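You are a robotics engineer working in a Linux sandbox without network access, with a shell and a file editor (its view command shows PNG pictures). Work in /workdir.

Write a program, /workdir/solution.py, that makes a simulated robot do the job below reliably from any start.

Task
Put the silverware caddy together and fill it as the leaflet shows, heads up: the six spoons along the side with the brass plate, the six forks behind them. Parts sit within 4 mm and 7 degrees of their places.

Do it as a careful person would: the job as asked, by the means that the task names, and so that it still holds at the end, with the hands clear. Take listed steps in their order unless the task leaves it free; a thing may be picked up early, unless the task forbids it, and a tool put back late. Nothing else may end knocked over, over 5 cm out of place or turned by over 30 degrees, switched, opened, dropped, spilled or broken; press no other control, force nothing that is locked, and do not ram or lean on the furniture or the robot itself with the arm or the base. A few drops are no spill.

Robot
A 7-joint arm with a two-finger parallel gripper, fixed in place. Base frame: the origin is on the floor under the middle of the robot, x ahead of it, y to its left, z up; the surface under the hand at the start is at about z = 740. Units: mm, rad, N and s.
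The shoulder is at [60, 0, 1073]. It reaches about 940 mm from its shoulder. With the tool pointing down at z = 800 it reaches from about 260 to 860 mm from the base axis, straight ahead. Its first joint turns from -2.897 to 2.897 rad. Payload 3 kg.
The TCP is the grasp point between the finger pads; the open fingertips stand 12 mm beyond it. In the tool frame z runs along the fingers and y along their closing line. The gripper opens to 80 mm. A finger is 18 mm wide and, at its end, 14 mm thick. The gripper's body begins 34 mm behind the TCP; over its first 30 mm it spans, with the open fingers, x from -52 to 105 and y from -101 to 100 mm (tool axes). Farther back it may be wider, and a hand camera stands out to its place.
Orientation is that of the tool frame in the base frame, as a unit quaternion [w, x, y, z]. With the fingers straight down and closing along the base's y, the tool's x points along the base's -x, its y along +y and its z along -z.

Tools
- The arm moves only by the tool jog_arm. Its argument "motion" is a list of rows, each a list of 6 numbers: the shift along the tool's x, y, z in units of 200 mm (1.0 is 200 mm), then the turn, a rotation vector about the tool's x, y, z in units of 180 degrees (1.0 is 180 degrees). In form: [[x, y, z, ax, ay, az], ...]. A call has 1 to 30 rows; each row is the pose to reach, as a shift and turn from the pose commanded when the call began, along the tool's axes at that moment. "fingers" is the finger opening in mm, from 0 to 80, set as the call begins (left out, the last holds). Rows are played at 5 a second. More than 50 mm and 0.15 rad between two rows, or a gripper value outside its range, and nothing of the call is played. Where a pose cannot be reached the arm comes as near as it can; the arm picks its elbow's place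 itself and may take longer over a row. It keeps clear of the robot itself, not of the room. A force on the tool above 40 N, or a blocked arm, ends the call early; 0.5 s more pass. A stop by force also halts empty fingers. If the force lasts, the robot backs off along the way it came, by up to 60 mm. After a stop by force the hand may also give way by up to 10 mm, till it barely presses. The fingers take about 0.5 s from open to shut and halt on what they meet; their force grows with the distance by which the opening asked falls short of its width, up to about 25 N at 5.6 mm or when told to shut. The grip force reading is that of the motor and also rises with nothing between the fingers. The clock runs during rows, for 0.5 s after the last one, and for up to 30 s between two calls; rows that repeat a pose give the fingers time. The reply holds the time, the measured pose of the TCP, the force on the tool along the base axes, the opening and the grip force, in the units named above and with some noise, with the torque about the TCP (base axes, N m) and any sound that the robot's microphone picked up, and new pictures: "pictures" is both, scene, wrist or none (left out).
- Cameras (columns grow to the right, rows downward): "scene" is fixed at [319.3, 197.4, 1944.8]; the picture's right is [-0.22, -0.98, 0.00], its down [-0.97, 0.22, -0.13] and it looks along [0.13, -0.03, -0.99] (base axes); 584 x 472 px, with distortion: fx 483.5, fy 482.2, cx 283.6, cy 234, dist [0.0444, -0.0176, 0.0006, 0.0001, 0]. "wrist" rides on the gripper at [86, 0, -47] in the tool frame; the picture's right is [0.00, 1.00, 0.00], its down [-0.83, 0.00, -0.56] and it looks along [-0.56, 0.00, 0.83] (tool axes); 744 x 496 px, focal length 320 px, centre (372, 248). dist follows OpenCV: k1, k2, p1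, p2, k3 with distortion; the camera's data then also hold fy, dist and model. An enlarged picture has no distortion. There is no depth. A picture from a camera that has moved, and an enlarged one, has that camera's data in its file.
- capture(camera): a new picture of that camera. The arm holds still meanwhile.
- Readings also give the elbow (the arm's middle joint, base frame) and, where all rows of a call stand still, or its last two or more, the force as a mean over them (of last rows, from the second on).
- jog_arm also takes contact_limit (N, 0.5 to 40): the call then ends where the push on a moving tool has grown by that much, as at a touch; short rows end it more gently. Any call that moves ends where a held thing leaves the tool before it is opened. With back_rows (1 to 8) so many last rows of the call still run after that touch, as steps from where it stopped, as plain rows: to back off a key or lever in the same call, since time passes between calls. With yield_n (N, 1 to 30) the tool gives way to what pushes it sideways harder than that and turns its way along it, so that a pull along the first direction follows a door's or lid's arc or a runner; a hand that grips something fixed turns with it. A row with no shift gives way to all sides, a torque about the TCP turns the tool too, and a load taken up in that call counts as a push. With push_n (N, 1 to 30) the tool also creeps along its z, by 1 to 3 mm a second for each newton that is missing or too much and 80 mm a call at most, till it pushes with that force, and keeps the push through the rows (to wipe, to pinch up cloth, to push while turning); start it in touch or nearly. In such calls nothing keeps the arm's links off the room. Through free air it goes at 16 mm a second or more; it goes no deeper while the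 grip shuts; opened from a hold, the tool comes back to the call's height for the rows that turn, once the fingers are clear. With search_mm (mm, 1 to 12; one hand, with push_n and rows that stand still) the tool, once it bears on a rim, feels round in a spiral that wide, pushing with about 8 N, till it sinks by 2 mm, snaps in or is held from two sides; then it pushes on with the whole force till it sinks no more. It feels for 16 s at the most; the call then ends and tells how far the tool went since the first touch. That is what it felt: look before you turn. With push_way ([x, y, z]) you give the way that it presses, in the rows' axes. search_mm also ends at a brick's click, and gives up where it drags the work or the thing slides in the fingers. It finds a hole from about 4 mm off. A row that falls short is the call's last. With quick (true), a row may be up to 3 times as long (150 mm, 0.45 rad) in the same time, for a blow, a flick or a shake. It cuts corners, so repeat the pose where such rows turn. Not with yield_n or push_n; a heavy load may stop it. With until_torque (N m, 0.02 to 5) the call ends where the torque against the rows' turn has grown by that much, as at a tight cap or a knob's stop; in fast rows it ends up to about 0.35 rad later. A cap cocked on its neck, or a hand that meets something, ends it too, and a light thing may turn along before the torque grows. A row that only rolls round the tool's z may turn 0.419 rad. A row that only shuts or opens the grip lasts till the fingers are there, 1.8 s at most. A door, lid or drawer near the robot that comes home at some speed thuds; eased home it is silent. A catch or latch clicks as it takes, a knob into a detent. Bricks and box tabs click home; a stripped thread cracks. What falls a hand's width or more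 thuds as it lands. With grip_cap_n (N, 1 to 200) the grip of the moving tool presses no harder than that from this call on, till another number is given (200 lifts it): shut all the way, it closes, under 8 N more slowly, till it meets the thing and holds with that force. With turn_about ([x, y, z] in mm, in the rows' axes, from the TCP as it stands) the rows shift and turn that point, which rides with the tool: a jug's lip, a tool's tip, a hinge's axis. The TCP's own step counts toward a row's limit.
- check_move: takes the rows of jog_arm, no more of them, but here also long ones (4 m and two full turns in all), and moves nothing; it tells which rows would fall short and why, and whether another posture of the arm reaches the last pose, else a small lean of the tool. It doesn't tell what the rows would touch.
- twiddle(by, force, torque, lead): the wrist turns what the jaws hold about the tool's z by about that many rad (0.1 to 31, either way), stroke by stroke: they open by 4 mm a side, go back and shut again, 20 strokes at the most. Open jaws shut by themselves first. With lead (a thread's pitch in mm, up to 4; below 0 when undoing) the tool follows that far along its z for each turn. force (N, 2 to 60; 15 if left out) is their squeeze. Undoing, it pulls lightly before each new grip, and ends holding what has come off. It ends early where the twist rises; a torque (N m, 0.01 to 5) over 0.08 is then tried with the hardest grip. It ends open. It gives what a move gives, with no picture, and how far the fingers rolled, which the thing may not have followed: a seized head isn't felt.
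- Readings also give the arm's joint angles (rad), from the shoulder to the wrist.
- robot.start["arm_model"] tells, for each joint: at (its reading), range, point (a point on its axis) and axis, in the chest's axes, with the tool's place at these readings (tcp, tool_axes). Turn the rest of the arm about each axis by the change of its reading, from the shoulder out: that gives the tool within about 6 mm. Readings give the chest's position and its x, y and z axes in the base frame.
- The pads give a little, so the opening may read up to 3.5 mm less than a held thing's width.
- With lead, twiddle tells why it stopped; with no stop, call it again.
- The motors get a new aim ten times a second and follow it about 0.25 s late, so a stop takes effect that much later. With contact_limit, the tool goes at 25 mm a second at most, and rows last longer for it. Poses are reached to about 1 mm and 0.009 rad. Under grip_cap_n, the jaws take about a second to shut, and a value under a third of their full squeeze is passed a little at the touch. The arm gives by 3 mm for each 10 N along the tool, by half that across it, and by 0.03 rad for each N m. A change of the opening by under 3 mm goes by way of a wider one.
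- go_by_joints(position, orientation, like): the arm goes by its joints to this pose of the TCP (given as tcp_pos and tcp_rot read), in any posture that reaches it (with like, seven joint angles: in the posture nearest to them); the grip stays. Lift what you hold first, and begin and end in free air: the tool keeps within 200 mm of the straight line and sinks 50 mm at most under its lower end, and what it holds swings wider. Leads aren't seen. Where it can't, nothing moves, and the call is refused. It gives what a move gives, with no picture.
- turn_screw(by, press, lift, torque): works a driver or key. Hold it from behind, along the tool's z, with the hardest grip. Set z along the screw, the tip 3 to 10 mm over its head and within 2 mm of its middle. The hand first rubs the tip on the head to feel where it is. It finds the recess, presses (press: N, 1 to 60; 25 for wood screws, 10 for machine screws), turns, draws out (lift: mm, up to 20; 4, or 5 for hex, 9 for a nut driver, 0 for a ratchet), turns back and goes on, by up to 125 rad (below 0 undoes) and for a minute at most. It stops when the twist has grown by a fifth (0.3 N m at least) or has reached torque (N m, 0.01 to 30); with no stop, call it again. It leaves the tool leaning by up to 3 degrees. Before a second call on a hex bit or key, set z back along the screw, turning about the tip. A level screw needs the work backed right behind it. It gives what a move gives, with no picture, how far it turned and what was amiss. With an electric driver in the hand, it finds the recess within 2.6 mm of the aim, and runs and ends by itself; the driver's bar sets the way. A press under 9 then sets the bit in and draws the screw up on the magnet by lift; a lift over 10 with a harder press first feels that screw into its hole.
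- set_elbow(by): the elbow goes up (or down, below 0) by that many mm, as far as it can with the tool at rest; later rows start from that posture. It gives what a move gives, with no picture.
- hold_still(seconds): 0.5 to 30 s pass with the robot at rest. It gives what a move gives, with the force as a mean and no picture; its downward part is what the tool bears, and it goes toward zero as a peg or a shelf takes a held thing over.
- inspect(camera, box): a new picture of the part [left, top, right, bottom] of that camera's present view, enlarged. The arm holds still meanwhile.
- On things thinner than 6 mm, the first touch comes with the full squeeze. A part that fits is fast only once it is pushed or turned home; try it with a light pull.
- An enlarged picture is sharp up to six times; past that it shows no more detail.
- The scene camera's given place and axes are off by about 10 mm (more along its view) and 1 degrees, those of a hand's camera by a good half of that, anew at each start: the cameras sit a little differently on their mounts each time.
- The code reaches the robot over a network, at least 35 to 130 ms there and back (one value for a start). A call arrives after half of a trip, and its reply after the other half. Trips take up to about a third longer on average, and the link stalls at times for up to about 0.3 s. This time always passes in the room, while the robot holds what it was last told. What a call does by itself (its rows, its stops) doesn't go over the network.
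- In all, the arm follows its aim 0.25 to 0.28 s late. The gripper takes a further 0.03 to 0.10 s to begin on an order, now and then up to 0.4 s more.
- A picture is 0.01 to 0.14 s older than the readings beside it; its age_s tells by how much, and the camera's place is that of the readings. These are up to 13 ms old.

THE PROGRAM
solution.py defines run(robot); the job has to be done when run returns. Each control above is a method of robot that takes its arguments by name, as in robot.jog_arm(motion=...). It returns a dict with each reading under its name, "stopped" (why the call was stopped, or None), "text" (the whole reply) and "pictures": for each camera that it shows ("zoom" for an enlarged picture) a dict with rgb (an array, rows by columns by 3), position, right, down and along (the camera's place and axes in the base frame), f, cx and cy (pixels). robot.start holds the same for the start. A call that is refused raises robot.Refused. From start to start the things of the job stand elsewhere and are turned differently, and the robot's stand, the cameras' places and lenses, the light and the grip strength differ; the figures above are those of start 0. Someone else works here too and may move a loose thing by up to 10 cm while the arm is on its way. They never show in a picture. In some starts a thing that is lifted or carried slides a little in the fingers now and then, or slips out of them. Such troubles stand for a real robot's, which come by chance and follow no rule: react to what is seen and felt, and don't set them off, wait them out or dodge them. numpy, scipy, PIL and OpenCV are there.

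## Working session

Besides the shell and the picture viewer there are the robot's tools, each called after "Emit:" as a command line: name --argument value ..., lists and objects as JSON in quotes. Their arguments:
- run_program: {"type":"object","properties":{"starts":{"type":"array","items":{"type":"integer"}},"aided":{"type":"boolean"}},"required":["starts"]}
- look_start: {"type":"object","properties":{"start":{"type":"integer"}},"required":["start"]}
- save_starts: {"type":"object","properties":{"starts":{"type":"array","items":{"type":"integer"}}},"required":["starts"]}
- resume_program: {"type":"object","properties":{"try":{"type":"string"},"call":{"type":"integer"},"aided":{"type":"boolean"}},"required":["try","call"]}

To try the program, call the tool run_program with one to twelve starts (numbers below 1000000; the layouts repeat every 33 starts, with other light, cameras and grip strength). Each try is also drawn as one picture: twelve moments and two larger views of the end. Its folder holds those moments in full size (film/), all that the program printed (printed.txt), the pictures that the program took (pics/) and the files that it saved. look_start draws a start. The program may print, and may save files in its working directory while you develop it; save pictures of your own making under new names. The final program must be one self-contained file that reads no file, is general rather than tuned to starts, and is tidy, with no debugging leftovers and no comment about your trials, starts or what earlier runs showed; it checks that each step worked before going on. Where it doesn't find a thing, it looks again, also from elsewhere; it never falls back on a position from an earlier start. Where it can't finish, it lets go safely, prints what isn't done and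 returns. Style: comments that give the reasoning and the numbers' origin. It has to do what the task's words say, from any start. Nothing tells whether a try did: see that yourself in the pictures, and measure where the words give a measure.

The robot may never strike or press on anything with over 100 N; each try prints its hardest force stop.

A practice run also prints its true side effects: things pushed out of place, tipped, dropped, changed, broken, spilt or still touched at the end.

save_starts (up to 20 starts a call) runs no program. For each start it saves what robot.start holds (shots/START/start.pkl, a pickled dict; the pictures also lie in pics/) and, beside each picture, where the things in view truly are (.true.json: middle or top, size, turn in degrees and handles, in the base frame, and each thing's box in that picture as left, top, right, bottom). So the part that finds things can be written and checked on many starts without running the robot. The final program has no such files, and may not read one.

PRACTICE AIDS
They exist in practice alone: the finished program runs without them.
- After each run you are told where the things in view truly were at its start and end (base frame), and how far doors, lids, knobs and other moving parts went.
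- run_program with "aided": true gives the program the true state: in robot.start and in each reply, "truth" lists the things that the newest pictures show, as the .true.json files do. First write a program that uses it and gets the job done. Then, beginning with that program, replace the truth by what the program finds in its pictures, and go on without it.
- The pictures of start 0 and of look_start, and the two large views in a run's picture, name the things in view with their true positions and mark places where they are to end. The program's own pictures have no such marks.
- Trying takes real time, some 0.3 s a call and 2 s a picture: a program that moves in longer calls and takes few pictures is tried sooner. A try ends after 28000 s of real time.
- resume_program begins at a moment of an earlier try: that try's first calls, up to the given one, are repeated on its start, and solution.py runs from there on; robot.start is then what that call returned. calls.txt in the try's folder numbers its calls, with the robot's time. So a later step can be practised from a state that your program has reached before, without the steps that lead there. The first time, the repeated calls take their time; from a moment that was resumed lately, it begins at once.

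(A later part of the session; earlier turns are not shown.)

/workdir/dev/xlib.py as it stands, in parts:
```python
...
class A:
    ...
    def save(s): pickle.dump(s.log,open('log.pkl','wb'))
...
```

```bash
cd /workdir && cat src/d_job.py
```

```text
# ---------------------------------------------------------------- knowing where things are

FIRST_TABLE_HEIGHT = 740.0      # as the robot's data give it; felt exactly later
LEVEL_SLACK = 20.0              # of the arm's length, kept in hand since a level wrist may take a longer way


class Bench:
    """The arm, its camera, and what is known of the things on the table."""

    def __init__(self, robot):
        self.arm = Arm(robot)
        self.mount = NOMINAL_MOUNT
        self.table = FIRST_TABLE_HEIGHT
        self.base = None
        self.loose = []         # things lying about
        self.holders = []
        self.vacated = []       # parts as they lay before they were taken, which marks free table
        self.staged = None      # a piece that stands in the caddy on its way to its place
        self.fitted = []        # the places of the caddy that have their part
        self.held = None        # the part in the hand, with its pose in the tool frame
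        self.fallen = []        # parts that slipped out of the fingers, as they were at that moment

    # ------------------------------------------------------------ things

    def caddy(self):
        """The base and what has been put on it."""
        if self.base is None:
            return []
        seats = [(place[0], seat_of(place)) for place in self.fitted] + [self.staged] * bool(self.staged)
        return [self.base] + [Thing(kind, self.base.pose @ seat) for kind, seat in seats]

    def in_hand(self):
        return [Thing(self.held.kind, self.arm.pose @ self.held.pose)] if self.held else []

    def things(self):
        return self.caddy() + self.loose + self.holders

    def obstacles(self, but=None):
        return np.vstack([np.zeros((0, 3))] + [thing.points for thing in self.things() if thing is not but])

    # ------------------------------------------------------------ travelling

    def travel(self, goal, opening=None, **options):
        """Go up, across and down to the goal, no higher than it takes to pass 20 mm clear of everything."""
        arm = self.arm
        boxes = hand_boxes(arm.opening if opening is None else opening)
        if self.held:
            lumps = [carry(self.held.pose, solid.corners) for solid in self.held.shape.solids]
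            boxes = np.concatenate([boxes, [(lump.min(0), lump.max(0)) for lump in lumps]])
        points = self.obstacles()
        start = arm.aim
        for height in np.arange(0, 300, 15) + max(start[2, 3], goal[2, 3]):
            first, last = (self.within_reach(raised(pose, height - pose[2, 3])) for pose in (start, goal))
            if min(gap(boxes, pose, points) for pose in [first] + arm.sweep(first, last, 20.0)) > 20:
                break
        else:
            raise Trouble("there is no clear way for the hand")
        # The arm cuts corners unless a row is repeated there.
        poses = between(start, first, 40) + [first] if height > start[2, 3] + 1 else []
        poses += [self.within_reach(pose) for pose in arm.sweep(first, last, 38.0)]
        if norm(last[:3, 3] - goal[:3, 3]) > 1:
            poses += [last] + between(last, goal, 40)
        if opening is not None:
            options["fingers"] = float(opening)
        arm.follow(poses + [goal] * 2, **options)

    def rest(self):
        """Draw the hand back and put the arm in its plain posture.

        Going by the joints it may sink 50 mm and tilt, so it starts 200 mm over the tallest piece.
        """
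        arm = self.arm
        bearing = arm.bearing(self.base.middle if self.base else arm.aim[:3, 3])
        home = tool_pose(arm.around(bearing, 400, self.table + 410), bearing)
        try:
            self.travel(home)
        except Trouble:
            # A twisted arm may fall short, which does no harm once it is up.
            if arm.pose[2, 3] < home[2, 3] - 40:
                raise
        arm.untwist(home)

    def within_reach(self, pose):
        """The pose, drawn toward the shoulder as far as the arm's length demands."""
        inward = shift(*-2 * direction(self.arm.bearing(pose[:3, 3])))
        while not self.arm.spans(pose, LEVEL_SLACK if is_level(pose) else 9) and self.arm.radius(pose[:3, 3]) > 300:
            pose = inward @ pose
        return pose

    # ------------------------------------------------------------ looking

    def last_view(self):
        """The picture that came with the last move."""
        return View(self.arm.reading["pictures"]["wrist"], self.arm.pose, self.arm.opening, self.mount, self.table)

    def look(self):
        self.arm.follow([self.arm.aim], picture=True)
        return self.last_view()

    def look_at(self, point, height=240.0, yaw=None, slant=14.0, lean=-8.0):
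        """A picture of the point from that height over it, the line of sight so far off the vertical.

        The fingers hide what lies more than 49 degrees off the tool's axis
        and the picture ends at -4, so slant less lean should be near 22.
        """
        yaw = self.arm.bearing(point) if yaw is None else yaw
        eye = point + height * (UP - np.tan(np.radians(slant)) * direction(yaw))
        pose = self.within_reach(tool_pose(eye, yaw, lean) @ shift(*-self.mount[:3, 3]))
        close = 260 - self.arm.radius(pose[:3, 3])
        pose = shift(*max(close, 0) * direction(self.arm.bearing(point))) @ pose
        pose = raised(pose, self.headroom(pose))
        self.travel(self.within_reach(pose), opening=None if self.held else 80, picture=True)
        return self.last_view()

    def headroom(self, pose):
        """How far the open hand has to be raised from this pose to be well clear."""
        boxes, points = hand_boxes(80), self.obstacles()
        return next((rise for rise in range(0, 200, 10) if gap(boxes, raised(pose, rise), points) > 25), 200)

    def take_in(self, view, *more):
        """Bring the loose things up to date from a picture, the ends from more; gives those that are seen whole."""
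        caddy = self.caddy()
        ends = find_ends([view, *more], caddy, self.base.middle)
        tall = caddy + ends
        fallen = any(thing.kind == "rail" for thing in self.fallen)
        rails = find_rails(view, tall, fallen) if self.missing("rail") else []
        found = [thing for thing in ends + rails + find_cutlery(view, tall)
                 if not any(thing.overlaps(part) for part in caddy[1:])]
        kept = []
        for old in self.loose:
            twins = [new for new in found if new.overlaps(old)]
            others = [thing for thing in tall if not thing.overlaps(old)]
            in_sight = view.distance(old, others) < np.inf
            gone = in_sight and agreement([view], old, others)[0] < 0.4
            # A measure from nearer stands for as long as it matches the picture.
            if not gone and all(new.distance > 1.3 * old.distance for new in twins):
                found = [new for new in found if new not in twins]
                kept.append(old)
        self.loose = kept + found
        return [thing for thing in found if thing.distance < np.inf]

    def missing(self, kind):
        """How many parts of a kind the caddy still lacks."""
        return sum(place[0] == kind and place not in self.fitted for place in PLACES)

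    def find_again(self, thing):
        """Measure a loose thing afresh; it may have been moved by up to 10 cm."""
        def alike(other):
            return other.kind == thing.kind or {other.kind, thing.kind} == set(CUTLERY)

        for farther, turned in ((0, 0), (0, 0), (100, 0), (0, 20)):
            point, yaw = thing.middle, self.arm.bearing(thing.middle) + turned
            thing.distance = np.inf
            if thing.kind == "end":
                # A standing end is seen best from its flat side; two pictures also tell if it has fallen.
                yaw += np.clip(wrap(heading(thing.pose[:3, 1]) - yaw, 180), -60, 60) * thing.stands
                views = [self.look_at(point, 210.0 + farther, yaw + aside, 34, 12) for aside in (30, -30)]
            else:
                views = [self.look_at(point, (340.0 if thing.kind == "rail" else 230.0) + farther, yaw, 20, -3)]
            whole = self.take_in(*views)
            near = [other for other in self.loose if alike(other) and norm(other.middle - point) < 130]
            if near:
                thing = min(near, key=lambda other: norm(other.middle - point))
                if thing in whole and norm(thing.middle - point) < 40:
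                    return thing
        self.loose = [other for other in self.loose if other is not thing]
        raise Trouble(f"the {thing.kind} is not where it was")

    def search(self, kind):
        """The loose things of a kind; if none is known, the table round the base is looked over until one is."""
        def known():
            return [thing for thing in self.loose if thing.kind == kind]

        bearing, radius = self.arm.bearing(self.base.middle), self.arm.radius(self.base.middle)
        spots = [self.arm.around(bearing + turned, radius + farther, self.table) for turned, farther in
                 ((0, -140), (30, -40), (-30, -40), (48, 60), (-48, 60), (15, 80), (-15, 80), (35, -200), (-35, -200))]
        while spots and not known():
            # What stands shows best from the side, what lies from above.
            slant, lean = (32, 12) if kind == "end" else (14, -8)
            self.take_in(self.look_at(spots.pop(0), 340.0, None, slant, lean))
        if not known() and kind in CUTLERY:
            for piece in [thing for thing in self.loose if thing.kind in CUTLERY]:
                self.take_in(self.look_at(piece.middle, 200.0))
        if not known():
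            raise Trouble(f"no loose {kind} is to be seen")
        return known()

    def take_stock(self, holes):
        """See which of these holes have a piece in them, from one side after another until all are known."""
        unseen = list(holes)
        for turned in (0, 35, -35, 70, -70):
            if not unseen:
                break
            point = np.mean([carry(self.base.pose @ seat_of(hole), [0, 0, HANDLE_LENGTH]) for hole in unseen], 0)
            view = self.look_at(point, 210.0, self.arm.bearing(point) + turned, 36, 10)
            for hole in list(unseen):
                filled = shows_handle(view, self.base.pose @ seat_of(hole), self.caddy())
                print("stock", hole, turned, filled)  #DBG
                if filled is not None:
                    unseen.remove(hole)
                if filled is False and hole in self.fitted:
                    self.fitted.remove(hole)
                if filled and hole not in self.fitted:
                    self.staged = hole[0], seat_of(hole)

    # ------------------------------------------------------------ the base and the camera

    def find_base(self):
        """Sweep the camera round from where the hand starts until the whole base is in a picture."""
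        start = self.arm.bearing(self.arm.pose[:3, 3])
        for radius in (600, 480, 720):
            for turned in (0, 30, -30, 60, -60):
                view = self.look_at(self.arm.around(start + turned, radius, self.table), 390.0, slant=16)
                for base in find_long_part(view, "base", rises=range(-12, 13, 6)):
                    if view.shows(base.points).mean() > 0.9 and agreement([view], base)[0] > 0.8:
                        point = np.append(base.pose[:2, 3], self.table + BASE_HEIGHT)
                        return Thing("base", shift(*point) @ turn(z=heading(base.pose[:3, 0])))
        raise Trouble("the base is not to be seen")

    def calibrate(self):
        """Find the base, its brass side, the table's height and the camera's true place on the hand."""
        self.base = self.find_base()
        point = self.base.pose[:3, 3]
        yaw = self.arm.bearing(point) + wrap(heading(self.base.pose[:3, 1]) - self.arm.bearing(point), 180)
        # Turning, leaning and shifting the hand aside between the pictures
        # sets an error of the camera's place apart from one of the base's.
        left, right = np.clip([yaw + 75, yaw - 75], *self.arm.bearing(point) + np.array([-100, 100]))
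        sights = [(-130, 270, left, 22, 0), (0, 260, yaw, 10, -14), (130, 270, right, 22, 0),
                  (-110, 250, yaw, 20, -4), (90, 230, yaw, 40, 12)]
        views = [self.look_at(point + aside * direction(way + 90), height, way, slant, lean)
                 for aside, height, way, slant, lean in sights]
        bases = find_long_part(views[1], "base", rises=range(-18, 19, 6))
        if not bases:
            raise Trouble("the base is not where it was")
        point = np.append(bases[0].pose[:2, 3], point[2])
        base = Thing("base", shift(*point) @ turn(z=heading(bases[0].pose[:3, 0])))
        views[1].mount = inverse(views[1].tool) @ base.pose @ inverse(bases[0].pose) @ views[1].camera
        for view in views:
            view.mount = views[1].mount
        share, _ = fit(views, base, (20, 20, 0, 0, 0, 3), reaches=(14, 10, 8, 6, 4, 3, 2, 2),
                       mount_freedom=(10, 10, 10, 1, 1, 1))
        least = min(agreement([view], base)[0] for view in views)
        print("calib", round(share, 2), round(least, 2), base.pose[:3, 3], heading(base.pose[:3, 0]))  #DBG
        if share < 0.75 or least < 0.55:
            raise Trouble("the pictures of the base do not agree")
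        self.base, self.mount = base, views[0].mount
        self.turn_to_brass(views[-1])
        self.feel_table()

    def check_base(self):
        """Follow the base if it has been moved."""
        def built_on(base):
            moved = base.pose @ inverse(self.base.pose)
            return [Thing(part.kind, moved @ part.pose) for part in self.caddy()]

        def match(base):
            # One row of holes looks like the other, so the ends and rails have to match too.
            parts = built_on(base)
            shares, counts = np.transpose([agreement([view], part, [p for p in parts + held if p is not part])
                                           for part in parts if part.kind not in CUTLERY])
            return shares @ counts / max(counts.sum(), 1)

        def measure(pose):
            # Of its two ways round, the nearer one keeps the brass on its side.
            base = Thing("base", pose @ turn(z=180 * (pose[:3, 0] @ self.base.pose[:3, 0] < 0)))
            fit([view], base, others=built_on(base)[1:] + held, reaches=(6, 4, 3, 2))
            return base

        for height, turned in ((320.0, 0), (380.0, 40), (380.0, -40)):
            view = self.look_at(self.base.middle, height, self.arm.bearing(self.base.middle) + turned, 18, -4)
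            held = self.in_hand()
            bases = [self.base, measure(self.base.pose)]
            print("base", max(map(match, bases)), bases[1].middle - self.base.middle)  #DBG
            if max(map(match, bases)) < 0.7:
                bases += [measure(base.pose) for base in find_long_part(view, "base", held)]
                # Rails on the ends hide much of the base, but also show where it is.
                for rail in find_long_part(view, "rail", held, [BASE_HEIGHT + SHOULDER_HEIGHT]):
                    bases += [measure(rail.pose @ shift(0, y, -SHOULDER_HEIGHT)) for y in ROW_Y.values()]
            base = max(bases, key=match)
            print("base then", len(bases), match(base), base.middle - self.base.middle)  #DBG
            if match(base) >= 0.7:
                # One picture is good to about 1 mm, the five of the calibration to less.
                if norm(base.points - self.base.points).max() > 2:
                    self.base = base
                return

    def turn_to_brass(self, view):
        """Turn the base's frame so that the brass plate is on its side of -y."""
        def brass(view):
            facing = self.base.pose @ turn(z=180 * (carry(inverse(self.base.pose), view.camera[:3, 3])[1] > 0))
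            patches = [[(side * x, -62, z) for x in stretch for side in (-1, 1) for z in (-16, -13, -10)]
                       for stretch in (range(4, 44, 4), range(64, 104, 4))]
            yellow = np.median(np.log(view.colours(view.project(carry(facing, patches))) + BLACK_LEVEL) @ WOOD, 1)
            print("brass", yellow)  #DBG
            # The plate is 100 mm long; the slate beside it gives the colour to compare with.
            return facing if yellow[0] - yellow[1] > 0.25 else None

        point, yaw = self.base.pose[:3, 3], yaw_of(view.tool)
        pose = brass(view)
        for turned in (180, 0, 180):
            if pose is None:
                swivel = np.clip(wrap(yaw + turned - self.arm.bearing(point) - 45) + 45, -95, 185)
                pose = brass(self.look_at(point, 190.0, self.arm.bearing(point) + swivel, 38, 0))
        if pose is None:
            raise Trouble("the brass plate is not to be seen")
        self.base.pose = pose

    def feel_table(self):
        """Touch the middle of the base; pictures alone give heights only to a few mm."""
        above = tool_pose(self.base.pose[:3, 3] + (FINGERTIP + 7) * UP, self.arm.bearing(self.base.middle))
        self.travel(raised(above, 20), opening=3)
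        self.arm.move(above)
        if not self.arm.touch(raised(above, -14), stride=1.0):
            raise Trouble("the base was not felt where it was seen")
        error = self.arm.pose[2, 3] - FINGERTIP - self.base.pose[2, 3]
        print("table", error)  #DBG
        self.arm.move(raised(above, 30))
        self.table += error
        self.base.pose = raised(self.base.pose, error)
        self.mount = shift(z=-error) @ self.mount
```

```bash
cd /workdir && cat src/a_kit.py
```

```text
"""Build the silverware caddy and fill it, in the order of the leaflet.

The hand camera is first calibrated on the caddy's base, which is slid a little
nearer if part of it is out of reach. Then the two ends go into the slots, the
two rails onto the pegs, the forks into the row away from the brass plate and
the spoons into the row beside it.

Cutlery lies flat but has to go in upright, and between the rows there is no
room for a level hand. So each piece is taken by its handle or neck, stood up
in a corner hole that a level hand can reach, taken again from above by its
head, and set in its place from there. That hole is the last of its row to be
filled.

Every part is looked for afresh before it is gripped, measured in the hand
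before it is fitted, and looked at in its place afterwards.

Lengths are in mm. Poses are 4 x 4 matrices in the robot's base frame.
"""

import itertools

import cv2
import numpy as np
from scipy.ndimage import map_coordinates
from scipy.spatial import ConvexHull
from scipy.spatial.transform import Rotation

UP = np.array([0.0, 0.0, 1.0])


class Trouble(Exception):
    """A step did not go as planned; the message says what was seen or felt."""


# ---------------------------------------------------------------- poses

def shift(x=0.0, y=0.0, z=0.0):
    pose = np.eye(4)
    pose[:3, 3] = x, y, z
    return pose


def turn(x=0.0, y=0.0, z=0.0):
    """Rotation by a rotation vector in degrees."""
    pose = np.eye(4)
    pose[:3, :3] = Rotation.from_rotvec([x, y, z], degrees=True).as_matrix()
    return pose


def twist(six):
    """Pose from a shift in mm and a rotation vector in degrees."""
    return shift(*six[:3]) @ turn(*six[3:])


def inverse(pose):
    return np.linalg.inv(pose)


def carry(pose, points):
    """Points given in the frame of the pose, in the outer frame."""
    return np.asarray(points, float) @ pose[:3, :3].T + pose[:3, 3]


def rotation_vector(pose):
    return Rotation.from_matrix(pose[:3, :3]).as_rotvec(degrees=True)


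def norm(vectors):
    return np.linalg.norm(vectors, axis=-1)


def wrap(angle, period=360.0):
    return (angle + period / 2) % period - period / 2


def heading(vector):
    return np.degrees(np.arctan2(vector[1], vector[0]))


def direction(angle):
    return turn(z=angle)[:3, 0]


def angle_between(a, b):
    return np.degrees(np.arctan2(norm(np.cross(a, b)), np.dot(a, b)))


def placed_at(pose, point):
    """The same orientation at another point."""
    return shift(*(point - pose[:3, 3])) @ pose


# ---------------------------------------------------------------- the kit
# All sizes were measured on the parts in enlarged, rectified pictures.

# Weights on red, green and blue that make a surface stand out from its
# surroundings. They are used on differences across an edge, so that neither
# the brightness nor the colour cast of a camera matters.
RED = np.array([1.0, -1.0, 0.0])
CRIMSON = np.array([1.0, -1.5, 0.5])    # red paint, but not orange wood
GREEN = np.array([-1.0, 1.0, 0.0])
WOOD = np.array([1.0, 0.0, -1.0])
YELLOW = np.array([0.0, 1.0, -1.0])     # wood, but not red paint
DARK = np.array([-1.0, -1.0, -1.0]) / 3
PINE = np.array([GREEN, DARK / 3])      # either will do: at a glancing angle the green paint is just dark


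class Solid:
    """A convex lump of a part: its faces, and points along its edges."""

    def __init__(self, corners, colour=None, spacing=3.0):
        corners = np.array(corners, float)
        hull = ConvexHull(corners)
        self.colour = colour
        self.corners = corners[hull.vertices]
        self.faces = np.unique(hull.equations.round(4), axis=0)
        rows = []
        for face, neighbours in enumerate(hull.neighbors):
            for k, other in enumerate(neighbours):
                first, second = hull.equations[[face, other], :3]
                if other < face or first @ second > 0.9999:
                    continue
                a, b = corners[np.delete(hull.simplices[face], k)]
                count = int(np.ceil(norm(b - a) / spacing))
                for part in (np.arange(count) + 0.5) / count:
                    rows.append([a + part * (b - a), (b - a) / norm(b - a), first, second])
        self.points, self.tangents, self.first, self.second = np.array(rows).transpose(1, 0, 2)

    def entry(self, eye, points, margin=0.0):
        """Where rays from the eye enter the solid: 1 at their point, inf for a miss."""
        room = margin - (self.faces[:, :3] @ eye + self.faces[:, 3])
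        rate = (points - eye) @ self.faces[:, :3].T
        crossing = room / np.where(abs(rate) < 1e-9, 1e-9, rate)
        enter = np.where(rate < 0, crossing, 0.0).max(1)
        leave = np.where(rate < 0, np.inf, crossing).min(1)
        return np.where(enter < leave, enter, np.inf)


class Shape:
    """A part: convex solids, and the rims of the holes in its top face."""

    def __init__(self, solids, rims=()):
        self.solids = solids
        self.corners = np.vstack([solid.corners for solid in solids])
        self.points = np.vstack([self.corners] + [solid.points for solid in solids])
        self.low, self.high = self.corners.min(0), self.corners.max(0)
        self.middle = (self.low + self.high) / 2
        self.box = Solid(list(itertools.product(*zip(self.low, self.high))), spacing=500)
        self.rims = np.vstack(rims) if rims else np.zeros((0, 2, 3))


def block(xs, ys, zs, colour=None):
    return Solid(list(itertools.product(xs, ys, zs)), colour)


def lathe(profile, colour=None, x=0.0, sides=20):
    """A round solid along z, from pairs of radius and height."""
    ring = [direction(angle) for angle in np.arange(sides) * 360 / sides]
    return Solid([r * way + [x, 0, z] for r, z in profile for way in ring], colour)


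def plate(outline, faces, colour=None):
    """A flat solid, from pairs of half width and height, between two values of y."""
    return Solid([(side * x, y, z) for x, z in outline for side in (-1, 1) for y in faces], colour)


def strip(profile):
    """Sheet steel 1.8 mm thick, from triples of half width, y and height."""
    return Solid([(side * x, y + face, z) for x, y, z in profile for side in (-1, 1) for face in (-0.9, 0.9)])


def round_rim(x, y, z, radius):
    angles = np.arange(20) * 18
    return np.array([[radius * direction(a) + [x, y, z], direction(a + 90)] for a in angles])


def slot_rim(x):
    long = [[[x + side * 6.5, y, 0], [0, 1, 0]] for side in (-1, 1) for y in range(-15, 16, 3)]
    short = [[[x + dx, side * 18.5, 0], [1, 0, 0]] for side in (-1, 1) for dx in (-3, 0, 3)]
    return np.array(long + short, float)


HOLES_X = (-110.0, -66.0, -22.0, 22.0, 66.0, 110.0)   # along the base, 44 apart
ROW_Y = {"spoon": -34.0, "fork": 34.0}                # the brass plate is on the side of -y
SLOT_X = 147.0
BASE_HEIGHT = 26.0
SOCKET_DEPTH = 12.0
TENON = 15.0
SHOULDER_HEIGHT = 52.0      # the rails rest on the ends this far over the base
PEG_TOP = 69.0
RAIL_THICKNESS = 12.0
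HOLDER_HEIGHT = 21.0
HANDLE_RADIUS = 7.5
HANDLE_LENGTH = 94.0
CUTLERY = ("fork", "spoon")

# Each part's kind, x and y on the base, in the order of the leaflet.
PLACES = ([("end", x, 0.0) for x in (-SLOT_X, SLOT_X)] + [("rail", 0.0, ROW_Y[kind]) for kind in CUTLERY]
          + [(kind, x, ROW_Y[kind]) for kind in CUTLERY for x in HOLES_X])
HOLES = PLACES[4:]

# Origin in the middle of the top face.
BASE = Shape([block((-165, 165), (-62, 62), (-BASE_HEIGHT, 0), DARK)],
             [round_rim(x, y, 0, 9.25) for x in HOLES_X for y in ROW_Y.values()]
             + [slot_rim(-SLOT_X), slot_rim(SLOT_X)])

# Origin in the middle of the body's underside, x along its width.
END = Shape([plate([(55.7, 0), (55.7, 12), (48.5, SHOULDER_HEIGHT)], (-6, 6), PINE),
             plate([(17.3, SHOULDER_HEIGHT), (7.7, 73.5)], (-6, 6), PINE),
             plate([(13.8, 73.5), (5, 94.5)], (-6, 6), PINE),
             plate([(9.5, 94.5), (0.2, 119)], (-6, 6), PINE),
             block((-18, 18), (-6, 6), (-TENON, 0))]
            + [lathe([(4, SHOULDER_HEIGHT), (4, PEG_TOP)], x=y, sides=10) for y in ROW_Y.values()])

END_CENTRE = np.array([0, 0, 36.0])     # of its green face


def green_skin():
    """An end's green body in cells: their bare faces' middles from its centre, and normals as long as their areas."""
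    def inside(point):
        return any((solid.faces @ np.append(point, 1) < 0).all() for solid in END.solids if solid.colour is PINE)

    cell = np.array([7.4, 12, 7.4])
    middles = filter(inside, cell * [(x, 0, z + 0.5) for x in range(-8, 9) for z in range(16)])
    faces = [(middle + way * cell / 2 - END_CENTRE, way * cell.prod() / cell)
             for middle in middles for way in np.vstack([np.eye(3), -np.eye(3)]) if not inside(middle + way * cell)]
    return np.swapaxes(faces, 0, 1)


END_SKIN = green_skin()

# The wooden block that an end stands in at first, in the frame of that end.
HOLDER = Shape([block((-40, 40), (-31, 31), (-HOLDER_HEIGHT, 0))])

# Origin in the middle of the underside, x along its length.
RAIL = Shape([block((-160, 160), (-15, 15), (0, RAIL_THICKNESS), WOOD)],
             [round_rim(x, 0, RAIL_THICKNESS, 9.25) for x in HOLES_X]
             + [round_rim(x, 0, RAIL_THICKNESS, 5) for x in (-SLOT_X, SLOT_X)])

# A rail on a table at z = 0, on one of its narrow sides.
ON_EDGE = shift(0, RAIL_THICKNESS / 2, RAIL.high[1]) @ turn(x=90)

# Origin at the handle's end, z toward the head, the hollow side toward -y.
HANDLE = lathe([(4.5, 0), (6.8, 1.2), (7.4, 3.5), (7.4, HANDLE_LENGTH)], RED)
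STEM = [HANDLE, lathe([(7.5, HANDLE_LENGTH), (7.5, 101.3), (6.1, 105.1), (3.9, 107.8)]),
        strip([(2.9, -0.6, 108), (2.9, -0.8, 133)])]
FORK = Shape(STEM + [strip([(4.1, -0.7, 132.5), (9, 0.7, 140.2), (11.7, 1.5, 146), (11.7, 1.7, 154.5)]),
                     strip([(11.7, 1.7, 154.5), (11.4, 0.5, 167)]),
                     strip([(11.4, 0.5, 167), (11.1, -1.9, 178), (10.6, -5, 190)])])
SPOON = Shape(STEM + [Solid([(17.7 * size * x * (1 - 0.07 * z), y, max(156.6 + 28.1 * size * z, 130.2))
                             for size, y in ((1, -2.8), (1, -0.4), (0.7, 2), (0.35, 4.1))
                             for x, z, _ in map(direction, np.arange(7.5, 360, 15))])])

# A piece on a table at z = 0, hollow side up, its head toward x.
LYING = shift(z=HANDLE_RADIUS) @ turn(z=-90) @ turn(x=-90)

SHAPES = {"base": BASE, "end": END, "holder": HOLDER, "rail": RAIL, "fork": FORK, "spoon": SPOON,
          "handle": Shape(STEM[:2]), "fork head": Shape(FORK.solids[2:]), "spoon head": Shape(SPOON.solids[2:])}


def seat_of(place):
    """The pose, in the base's frame, of the part that belongs in a place."""
    kind, x, y = place
    if kind == "end":
        return shift(x, y) @ turn(z=90)
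    return shift(x, y, SHOULDER_HEIGHT if kind == "rail" else -SOCKET_DEPTH)


class Thing:
    """A part, where it is believed to be, and from what distance it was measured (inf: only glimpsed)."""

    def __init__(self, kind, pose):
        self.kind, self.pose, self.distance = kind, pose, np.inf

    @property
    def shape(self):
        return SHAPES[self.kind]

    @property
    def middle(self):
        return carry(self.pose, self.shape.middle)

    @property
    def points(self):
        return carry(self.pose, self.shape.points)

    @property
    def stands(self):
        return self.pose[2, 2] > 0.8

    def overlaps(self, other):
        """Whether the two can only be one and the same thing, seen twice."""
        if self.kind in CUTLERY and other.kind in CUTLERY:
            apart = carry(inverse(self.pose), carry(other.pose, [0, 0, HANDLE_LENGTH / 2]))
            return norm(apart[:2]) < 12 and abs(apart[2] - HANDLE_LENGTH / 2) < 80
        # An end that is only glimpsed may be taken for a lying one; two holders are 62 mm apart at least.
        if self.kind == other.kind == "end" and norm((self.middle - other.middle)[:2]) < 55:
            return True
        apart = abs(carry(inverse(self.pose), other.middle) - self.shape.middle)
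        return self.kind == other.kind and apart[0] < 0.7 * self.shape.high[0] * 2 and norm(apart[1:]) < 25


FINGERTIP = 12.0        # beyond the TCP


def hand_boxes(opening):
    """The hand as boxes in the tool frame, each as its lowest and highest corner.

    Fingertips, body width and camera reach are the robot's data. The fingers
    thicken from 14 to 27 mm toward the body, which is 64 mm deep but for a
    narrow middle; both were read from pictures of the hand.
    """
    boxes = [[(-33, -101, -100), (33, 101, -34)],
             [(-52, -20, -100), (105, 20, -34)],
             [(-75, -75, -200), (75, 75, -100)]]
    inner = opening / 2
    for half, thick, top, tip in ((9, 14, -7, 12), (10, 20, -15, -7), (11, 27, -34, -15)):
        boxes += [[(-half, inner, top), (half, inner + thick, tip)],
                  [(-half, -inner - thick, top), (half, -inner, tip)]]
    return np.array(boxes, float)


def gap(boxes, pose, points):
    """Least distance of the points from boxes that ride on the pose; below 0 inside."""
    local = carry(inverse(pose), points)
    local = local[norm(local) < 330]
    if not len(local):
        return np.inf
    outside = np.maximum(boxes[:, None, 0] - local, local - boxes[:, None, 1])
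    return float((norm(np.maximum(outside, 0)) + np.minimum(outside.max(2), 0)).min())
```

```bash
cd /workdir && grep -n "def identify" -A48 src/b_see.py; grep -n "def shows_handle" -A30 src/b_see.py; grep -n "^def fit" -A62 src/b_see.py; grep -n "^class View" -A40 src/b_see.py; cat dev/build.sh; cat dev/wrap.py | head -120; ls runs/054_start518/pics | grep png | tail -60 | tr '\n' ' '
```

```text
492:def identify(views, piece, others):
493-    """A piece that is believed to stand in the caddy so, with its true kind, turn and lean."""
494-    # It may lean by 5 degrees about the point midway between socket and rail.
495-    pivot, handle = piece.pose @ shift(z=45), Thing("handle", piece.pose)
496-    fit(views, handle, (1.5, 1.5, 0, 2, 2, 0), pivot, others, (6, 4, 3, 2), close=True)
497-
498-    def attempt(kind, angle):
499-        guess = Thing(kind, handle.pose @ turn(z=angle))
500-        fit(views, guess, (0.3, 0.3, 0, 0.7, 0.7, 5), pivot, others, (4, 3, 2), close=True)
501-        share, _ = agreement(views, Thing(kind + " head", guess.pose), others, close=True)
502-        guess.scores = share, angle  #DBG
503-        # A wrong head matches some 0.3 worse; a near tie goes to what was expected.
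504-        return share + 0.1 * (kind == piece.kind and angle == 0), guess
505-
506-    return distinct(attempt(kind, angle) for kind in CUTLERY for angle in range(-180, 180, 20))[0]
480:def shows_handle(view, seat, others):
481-    """Whether a handle sticks out of the rail over this seat; None if the picture cannot tell."""
482-    sight = carry(inverse(seat), view.camera[:3, 3]) - [0, 0, 86]
483-    points = carry(seat, [HANDLE_RADIUS * direction(heading(sight)) + z * UP for z in range(80, 92, 2)])
484-    others = [other for other in others if norm(other.pose[:3, 3] - seat[:3, 3]) > 5]
485-    # From nearly straight above, the ferrule covers the paint.
486-    if angle_between(sight, UP) < 25 or not view.shows(points, others).all():
487-        return None
488-    # The paint gives 0.45 to 1, wood and slate at most 0.15.
489-    return bool(np.median(np.log(view.colours(view.project(points)) + BLACK_LEVEL) @ CRIMSON) > 0.3)
490-
491-
492-def identify(views, piece, others):
493-    """A piece that is believed to stand in the caddy so, with its true kind, turn and lean."""
494-    # It may lean by 5 degrees about the point midway between socket and rail.
495-    pivot, handle = piece.pose @ shift(z=45), Thing("handle", piece.pose)
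496-    fit(views, handle, (1.5, 1.5, 0, 2, 2, 0), pivot, others, (6, 4, 3, 2), close=True)
497-
498-    def attempt(kind, angle):
499-        guess = Thing(kind, handle.pose @ turn(z=angle))
500-        fit(views, guess, (0.3, 0.3, 0, 0.7, 0.7, 5), pivot, others, (4, 3, 2), close=True)
501-        share, _ = agreement(views, Thing(kind + " head", guess.pose), others, close=True)
502-        guess.scores = share, angle  #DBG
503-        # A wrong head matches some 0.3 worse; a near tie goes to what was expected.
504-        return share + 0.1 * (kind == piece.kind and angle == 0), guess
505-
506-    return distinct(attempt(kind, angle) for kind in CUTLERY for angle in range(-180, 180, 20))[0]
173:def fit(views, thing, freedom=FLAT, frame=None, others=(), reaches=(10, 6, 3, 2), mount_freedom=None, close=False):
174-    """Move a thing until its edges lie on those in the pictures.
175-
176-    Gives the share of its visible edges that then match, and their number.
177-    The thing turns about its middle unless a frame is given. With
178-    mount_freedom the camera's place on the hand is fitted along with it.
179-    """
180-    frame = shift(*thing.middle) if frame is None else frame
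181-    spread = np.concatenate([freedom, np.zeros(6) if mount_freedom is None else mount_freedom]).astype(float)
182-    free = spread > 0
183-    moved = np.zeros(12)
184-    others = [other for other in others if other is not thing and norm(other.middle - thing.middle) < 400]
185-    for reach in reaches:
186-        rows, offsets = [], []
187-        for view in views:
188-            points, rate, offset, found = measure_edges(view, thing, others, reach, close)
189-            parts = []
190-            for sign, axes in ((1, frame), (-1, view.camera)):
191-                local, push = carry(inverse(axes), points[found]), sign * rate[found] @ axes[:3, :3]
192-                parts += [push, np.radians(np.cross(local, push))]
193-            rows.append(np.hstack(parts)[:, free])
194-            offsets.append(offset[found])
195-        rows, offsets = np.vstack(rows), np.concatenate(offsets)
196-        step = np.zeros(12)
197-        # Least squares with Cauchy weights that narrow, so that edges of other things drop out.
198-        for scale in np.geomspace(reach, max(reach / 5, 0.4), 8):
199-            weight = 1 / (1 + ((offsets - rows @ step[free]) / scale) ** 2)
200-            normal = rows.T @ (rows * weight[:, None]) + np.diag(spread[free] ** -2)
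201-            step[free] = np.linalg.solve(normal, rows.T @ (offsets * weight) - moved[free] / spread[free] ** 2)
202-        moved += step
203-        thing.pose = frame @ twist(step[:6]) @ inverse(frame) @ thing.pose
204-        for view in views:
205-            view.mount = view.mount @ twist(step[6:])
206-    return agreement(views, thing, others, close)
207-
208-
209-def agreement(views, thing, others=(), close=False):
210-    """Share of a thing's visible edge points with an edge within 1.5 pixels, and their number."""
211-    hits = []
212-    for view in views:
213-        _, _, offsets, found = measure_edges(view, thing, others, 2.5, close)
214-        hits.append(found & (abs(offsets) < 1.5))
215-    hits = np.concatenate(hits)
216-    return (hits.mean() if len(hits) else 0.0), len(hits)
217-
218-
219-def find_bars(view, colour, height, length, width, least):
220-    """Places and headings of flat bars of a colour, clearest first.
221-
222-    The picture is laid out on the level of the bars. A bar has to stand out
223-    from a band on each of its four sides by the given least contrast, which
224-    keeps shadows, the floor and the table's edge from passing for one.
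225-    """
226-    cell = width / 7 if width < 50 else 5.0
227-    count = int(900 / cell)
228-    origin = view.onto(view.centre - [0, 70], height)
229-    axis = (np.arange(count) - count / 2) * cell
230-    grid = origin + np.stack(np.broadcast_arrays(axis[None], axis[:, None], 0), -1)
231-    pixels = view.project(grid).astype(np.float32)
232-    flat = cv2.remap(view.tint(colour), pixels[..., 0], pixels[..., 1], cv2.INTER_LINEAR)
233-    known = view.shows(grid.reshape(-1, 3)).reshape(count, count).astype(np.float32)
234-    long, wide, band = round(length / cell) | 1, round(width / cell) | 1, 3
235-
14:class View:
15-    """One picture, with the pose that the tool and the fingers had in it."""
16-
17-    def __init__(self, picture, tool, opening, mount, table):
18-        self.rgb = np.asarray(picture["rgb"], np.float32)
19-        self.size = np.array(self.rgb.shape[1::-1])
20-        self.focal = picture["f"]
21-        # The given centre counts from the picture's corner, arrays from the first pixel's middle.
22-        self.centre = np.array([picture["cx"], picture["cy"]]) - 0.5
23-        self.tool, self.mount, self.table = tool, mount, table
24-        outline = (0, 13), (15, 13), (28, -20), (28, -40), (0, -40)
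25-        self.fingers = Shape([Solid([(x, way * (opening / 2 + y), z) for x in (-11, 11) for y, z in outline],
26-                                    spacing=50) for way in (-1, 1)])
27-
28-    @property
29-    def camera(self):
30-        return self.tool @ self.mount
31-
32-    def project(self, points):
33-        local = carry(inverse(self.camera), points)
34-        return local[..., :2] / np.maximum(local[..., 2:], 1e-3) * self.focal + self.centre
35-
36-    def onto(self, pixels, height):
37-        """The points at that height which these pixels show."""
38-        flat = (np.asarray(pixels, float) - self.centre) / self.focal
39-        rays = np.concatenate([flat, np.ones_like(flat[..., :1])], -1) @ self.camera[:3, :3].T
40-        eye = self.camera[:3, 3]
41-        return eye + rays * (height - eye[2]) / np.minimum(rays[..., 2:], -1e-3)
42-
43-    def shows(self, points, others=(), border=3):
44-        """Which points are in the picture, and behind neither a finger nor one of the others."""
45-        pixels = self.project(points)
46-        shown = ((pixels > border) & (pixels < self.size - 1 - border)).all(-1)
47-        eye = self.camera[:3, 3]
48-        for pose, shape in [(self.tool, self.fingers)] + [(other.pose, other.shape) for other in others]:
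49-            back = inverse(pose)
50-            if shape.box.entry(carry(back, eye), carry(back, points[shown]), 1.5).min(initial=1) <= 0.97:
51-                for solid in shape.solids:
52-                    shown[shown] = solid.entry(carry(back, eye), carry(back, points[shown]), 1.5) > 0.97
53-        return shown
54-
#!/bin/bash
# dev/build.sh [experiment.py]  : dev build;  dev/build.sh final : the clean program
cd /workdir
if [ "$1" = final ]; then cat src/*.py | grep -v '#DBG' > solution.py
else cat src/*.py dev/wrap.py ${1:-dev/main.py} > solution.py; fi
python3 -m py_compile solution.py && wc -l solution.py; rm -rf __pycache__


# ======== dev wrapper ========
import pickle, builtins, os, traceback, time as _time
np.set_printoptions(precision=2, suppress=True, linewidth=200)
_out = open('out.txt', 'w'); _state = {'n': 0, 't': 0}
def print(*a, **k):
    builtins.print('[%d %.0fs]' % (_state['n'], _state['t']), *[round(float(x), 2) if isinstance(x, (float, np.floating)) else x for x in a], file=_out, flush=True)
class Proxy:
    def __init__(s, robot): s._r = robot; s.start = robot.start; s.Refused = robot.Refused; s.log = open('calls.log', 'w'); s.truth = None
    def __getattr__(s, name):
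        f = getattr(s._r, name)
        def call(**kw):
            job = _state.get('job'); spy = job is not None and _state.get('spy') and job.held and name == 'jog_arm' and 'fingers' not in kw and len(kw['motion']) > 2
            if spy: kw['pictures'] = 'wrist'
            r = f(**kw); _state['n'] += 1; _state['t'] = r.get('time', _state['t'])
            if 'truth' in r: s.truth = r['truth']
            builtins.print(_state['n'], name, len(kw.get('motion', [])), {k: v for k, v in kw.items() if k != 'motion'}, '->', r.get('time'), r.get('tcp_pos'), r.get('tcp_rot'), 'F', r.get('mean force', r.get('contact_force')), 'T', r.get('torque'), 'w', r.get('width'), r.get('grip_force'), 'J', np.degrees(r.get('joint angles', [])).round(), (r.get('stopped') or '')[:70], {k: v for k, v in r.items() if k not in _KNOWN} or '', file=s.log, flush=True)
            if spy and 'truth' in r:
                w, x, y, z = r['tcp_rot']; T = shift(*r['tcp_pos']); T[:3, :3] = Rotation.from_quat([x, y, z, w]).as_matrix(); t = Thing(job.held.kind, T @ job.held.pose)
                L = sorted(truth_near(s, t.kind, t.middle, 300), key=lambda e: norm(e[1] - t.middle))
                if L: print('   spy', t.kind, 'off', (T[:3, :3].T @ (L[0][1] - t.middle)).round(0), 'tilt', L[0][3], round(angle_between(t.pose[:3, 2], UP)), 'yaw', L[0][2], round(heading(t.pose[:3, 0])), 'w', r['width'])
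            return r
        return call
_KNOWN={'stopped','text','time','tcp_pos','tcp_rot','contact_force','mean force','torque','width','grip_force','joint angles','elbow',"joints allow a turn about the tool's z of",'chest position','chest axes','pictures','truth'}
_view = Bench.last_view
def _logged_view(self):
    v = _view(self); picture = self.arm.reading['pictures']['wrist']
    os.makedirs('views', exist_ok=True)
    pickle.dump(dict(picture={k: picture[k] for k in ('f', 'cx', 'cy')}, png=cv2.imencode('.png', np.asarray(picture['rgb'])[..., ::-1])[1], tool=v.tool, opening=self.arm.opening, mount=self.mount, table=self.table, ncaddy=len(self.caddy()),
                     things=[(t.kind, t.pose) for t in self.things()], load=[(t.kind, t.pose) for t in ([Thing(self.held.kind, self.arm.pose @ self.held.pose)] if self.held else [])], truth=self.arm.robot.truth), open('views/%04d.pkl' % _state['n'], 'wb'))
    return v
Bench.last_view = _logged_view
def _pack(x):
    if isinstance(x, Thing): return ('THING', dict(x.__dict__))
    if isinstance(x, list): return [_pack(y) for y in x]
    return x
def _unpack(x):
    if isinstance(x, tuple) and x and isinstance(x[0], str) and x[0] == 'THING':
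        t = Thing.__new__(Thing); t.__dict__.update(x[1]); return t
    if isinstance(x, list): return [_unpack(y) for y in x]
    return x
def checkpoint(job):
    os.makedirs('state', exist_ok=True)
    d = {k: _pack(v) for k, v in job.__dict__.items() if k != 'arm'}
    pickle.dump((d, job.arm.aim, job.arm.shoulder, _state['n'], job.arm.robot.start['pictures']['wrist']), open('state/%04d.pkl' % _state['n'], 'wb')); print('checkpoint')
def restore(cls, robot, path):
    d, aim, shoulder, n, pic = pickle.load(open(path, 'rb'))
    robot.start = dict(robot.start); robot.start.setdefault('arm_model', {'point': [0, [60, 0, 0]]}); robot.start['pictures'] = {'wrist': pic}
    job = cls(robot); job.__dict__.update({k: _unpack(v) for k, v in d.items()}); job.arm.aim = aim; job.arm.shoulder = shoulder; _state['n'] = n
    return job
def truth_near(robot, name, point, radius=120):
    t = robot.truth or []; t = t['things'] if isinstance(t, dict) else t
    return [(x['name'].split()[-1], x['centre'], x['yaw'], x['tilt']) for x in t if name in x['name'] and norm(np.array(x['centre']) - point) < radius]
def _trouble(self):
    try:
        self.arm.play([self.arm.aim], picture=True); self.last_view()
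        k = self.held.kind if self.held else self.to_do()[0][0]
        print('   truth', truth_near(self.arm.robot, k, self.arm.pose[:3, 3], 250), 'tcp', self.arm.pose[:3, 3])
    except Exception: print(traceback.format_exc())
def _fitted(self):
    t = self.caddy()[-1]
    print('FITTED', self.fitted[-1], truth_near(self.arm.robot, t.kind, t.middle, 25), t.middle, heading(self.base.pose[:3, 0]), 'real %.0f cpu %.0f' % (_time.time() - _t0, _time.process_time()))
Job.debug_trouble = _trouble; Job.debug_fitted = _fitted
355_wrist.png 356_wrist.png 358_wrist.png 365_wrist.png 374_wrist.png 375_wrist.png 382_wrist.png 388_wrist.png 389_wrist.png 391_wrist.png 398_wrist.png 406_wrist.png 407_wrist.png 416_wrist.png 417_wrist.png 419_wrist.png 426_wrist.png 432_wrist.png 433_wrist.png 435_wrist.png 442_wrist.png 451_wrist.png 452_wrist.png 461_wrist.png 462_wrist.png 464_wrist.png 473_wrist.png 474_wrist.png 475_wrist.png 482_wrist.png 492_wrist.png 493_wrist.png 494_wrist.png 496_wrist.png 504_wrist.png 510_wrist.png 511_wrist.png 522_wrist.png 523_wrist.png 524_wrist.png 533_wrist.png 534_wrist.png 535_wrist.png 546_wrist.png 547_wrist.png 548_wrist.png 557_wrist.png 558_wrist.png 559_wrist.png 568_wrist.png 569_wrist.png 570_wrist.png 580_wrist.png 581_wrist.png 582_wrist.png 591_wrist.png 592_wrist.png 593_wrist.png 600_wrist.png 601_wrist.png 
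```

```bash
cd /workdir && cat runs/054_start518/pics/510_wrist.json; echo; python3 -c "
from PIL import Image
L=[510,511,523,524,592,593]
W=Image.new('RGB',(744*2,496*3))
for i,n in enumerate(L):
    W.paste(Image.open('runs/054_start518/pics/%d_wrist.png'%n).convert('RGB'),((i%2)*744,(i//2)*496))
W.save('dev/m.png')
"; grep -n "NOMINAL_MOUNT" -B2 -A4 src/b_see.py | head -20; sed -n 420,456p runs/054_start518/calls.txt | tr '\n' ';'; cat dev/x12.py; cat dev/main.py
```

```text
{"position": [449.5, 428.6, 1034.2], "right": [-0.0122, 0.9999, 0.0002], "down": [0.6938, 0.0083, 0.7201], "along": [0.7201, 0.0089, -0.6938], "f": 320.4, "cx": 372.0, "cy": 248.0, "age_s": 0.094}
5-# The hand camera in the tool frame as the robot's data give it. It really sits
6-# up to a centimetre and a degree from there, which calibrate() measures.
7:NOMINAL_MOUNT = shift(86, 0, -47) @ turn(y=-34.1) @ turn(z=90)
8-
9-# Added to colour values before a logarithm, so that the grain of nearly black
10-# pixels does not pass for colour.
11-BLACK_LEVEL = 12.0
420 1174.2 s jog_arm;421 1177.3 s jog_arm;422 1178.3 s jog_arm;423 1179.8 s jog_arm;424 1183.0 s jog_arm;425 1186.6 s jog_arm;426 1187.7 s jog_arm;427 1188.7 s jog_arm;428 1189.4 s jog_arm;429 1190.2 s jog_arm;430 1190.9 s jog_arm;431 1197.0 s jog_arm;432 1198.4 s jog_arm;433 1199.7 s jog_arm;434 1203.9 s jog_arm;435 1206.0 s jog_arm;436 1210.4 s jog_arm;437 1217.8 s jog_arm;438 1219.8 s jog_arm;439 1221.0 s jog_arm;440 1221.8 s jog_arm;441 1222.5 s jog_arm;442 1224.3 s jog_arm;443 1225.7 s jog_arm;444 1226.8 s jog_arm;445 1234.0 s jog_arm;446 1240.4 s jog_arm;447 1241.8 s jog_arm;448 1242.8 s jog_arm;449 1248.3 s jog_arm;450 1249.7 s jog_arm;451 1250.9 s jog_arm;452 1256.4 s jog_arm;453 1259.6 s jog_arm;454 1267.1 s jog_arm;455 1268.2 s jog_arm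;456 1269.0 s jog_arm;_run = run; _Job = Job
def run(robot):
    """test only: the whole job, with the true place of each piece that was stood up in the log"""
    global _t0, Job; _t0 = _time.time()
    robot = Proxy(robot); b = _Job(robot); _state.update(job=b, spy=False); Job = lambda r: b
    examine = b.examine_staged
    def examine_staged():
        t = examine(); print('STAGED', t.kind, heading(b.staged[1][:3, 0]), heading(t.pose[:3, 0]), [(np.array(c) - t.middle, y, k) for _, c, y, k in truth_near(robot, t.kind, t.middle, 35)]); return t
    b.examine_staged = examine_staged
    try:
        _run(robot)
    except Exception: print(traceback.format_exc()); builtins.print('EXC')
_run = run; _Job = Job
def run(robot):
    global _t0, Job; _t0 = _time.time()
    robot = Proxy(robot); b = _Job(robot); _state.update(job=b, spy='truth' in robot.start); Job = lambda r: b
    try:
        _run(robot)
        builtins.print('left:', b.to_do(), 't', _state['t'])
    except Exception: print(traceback.format_exc()); builtins.print('EXC')
```

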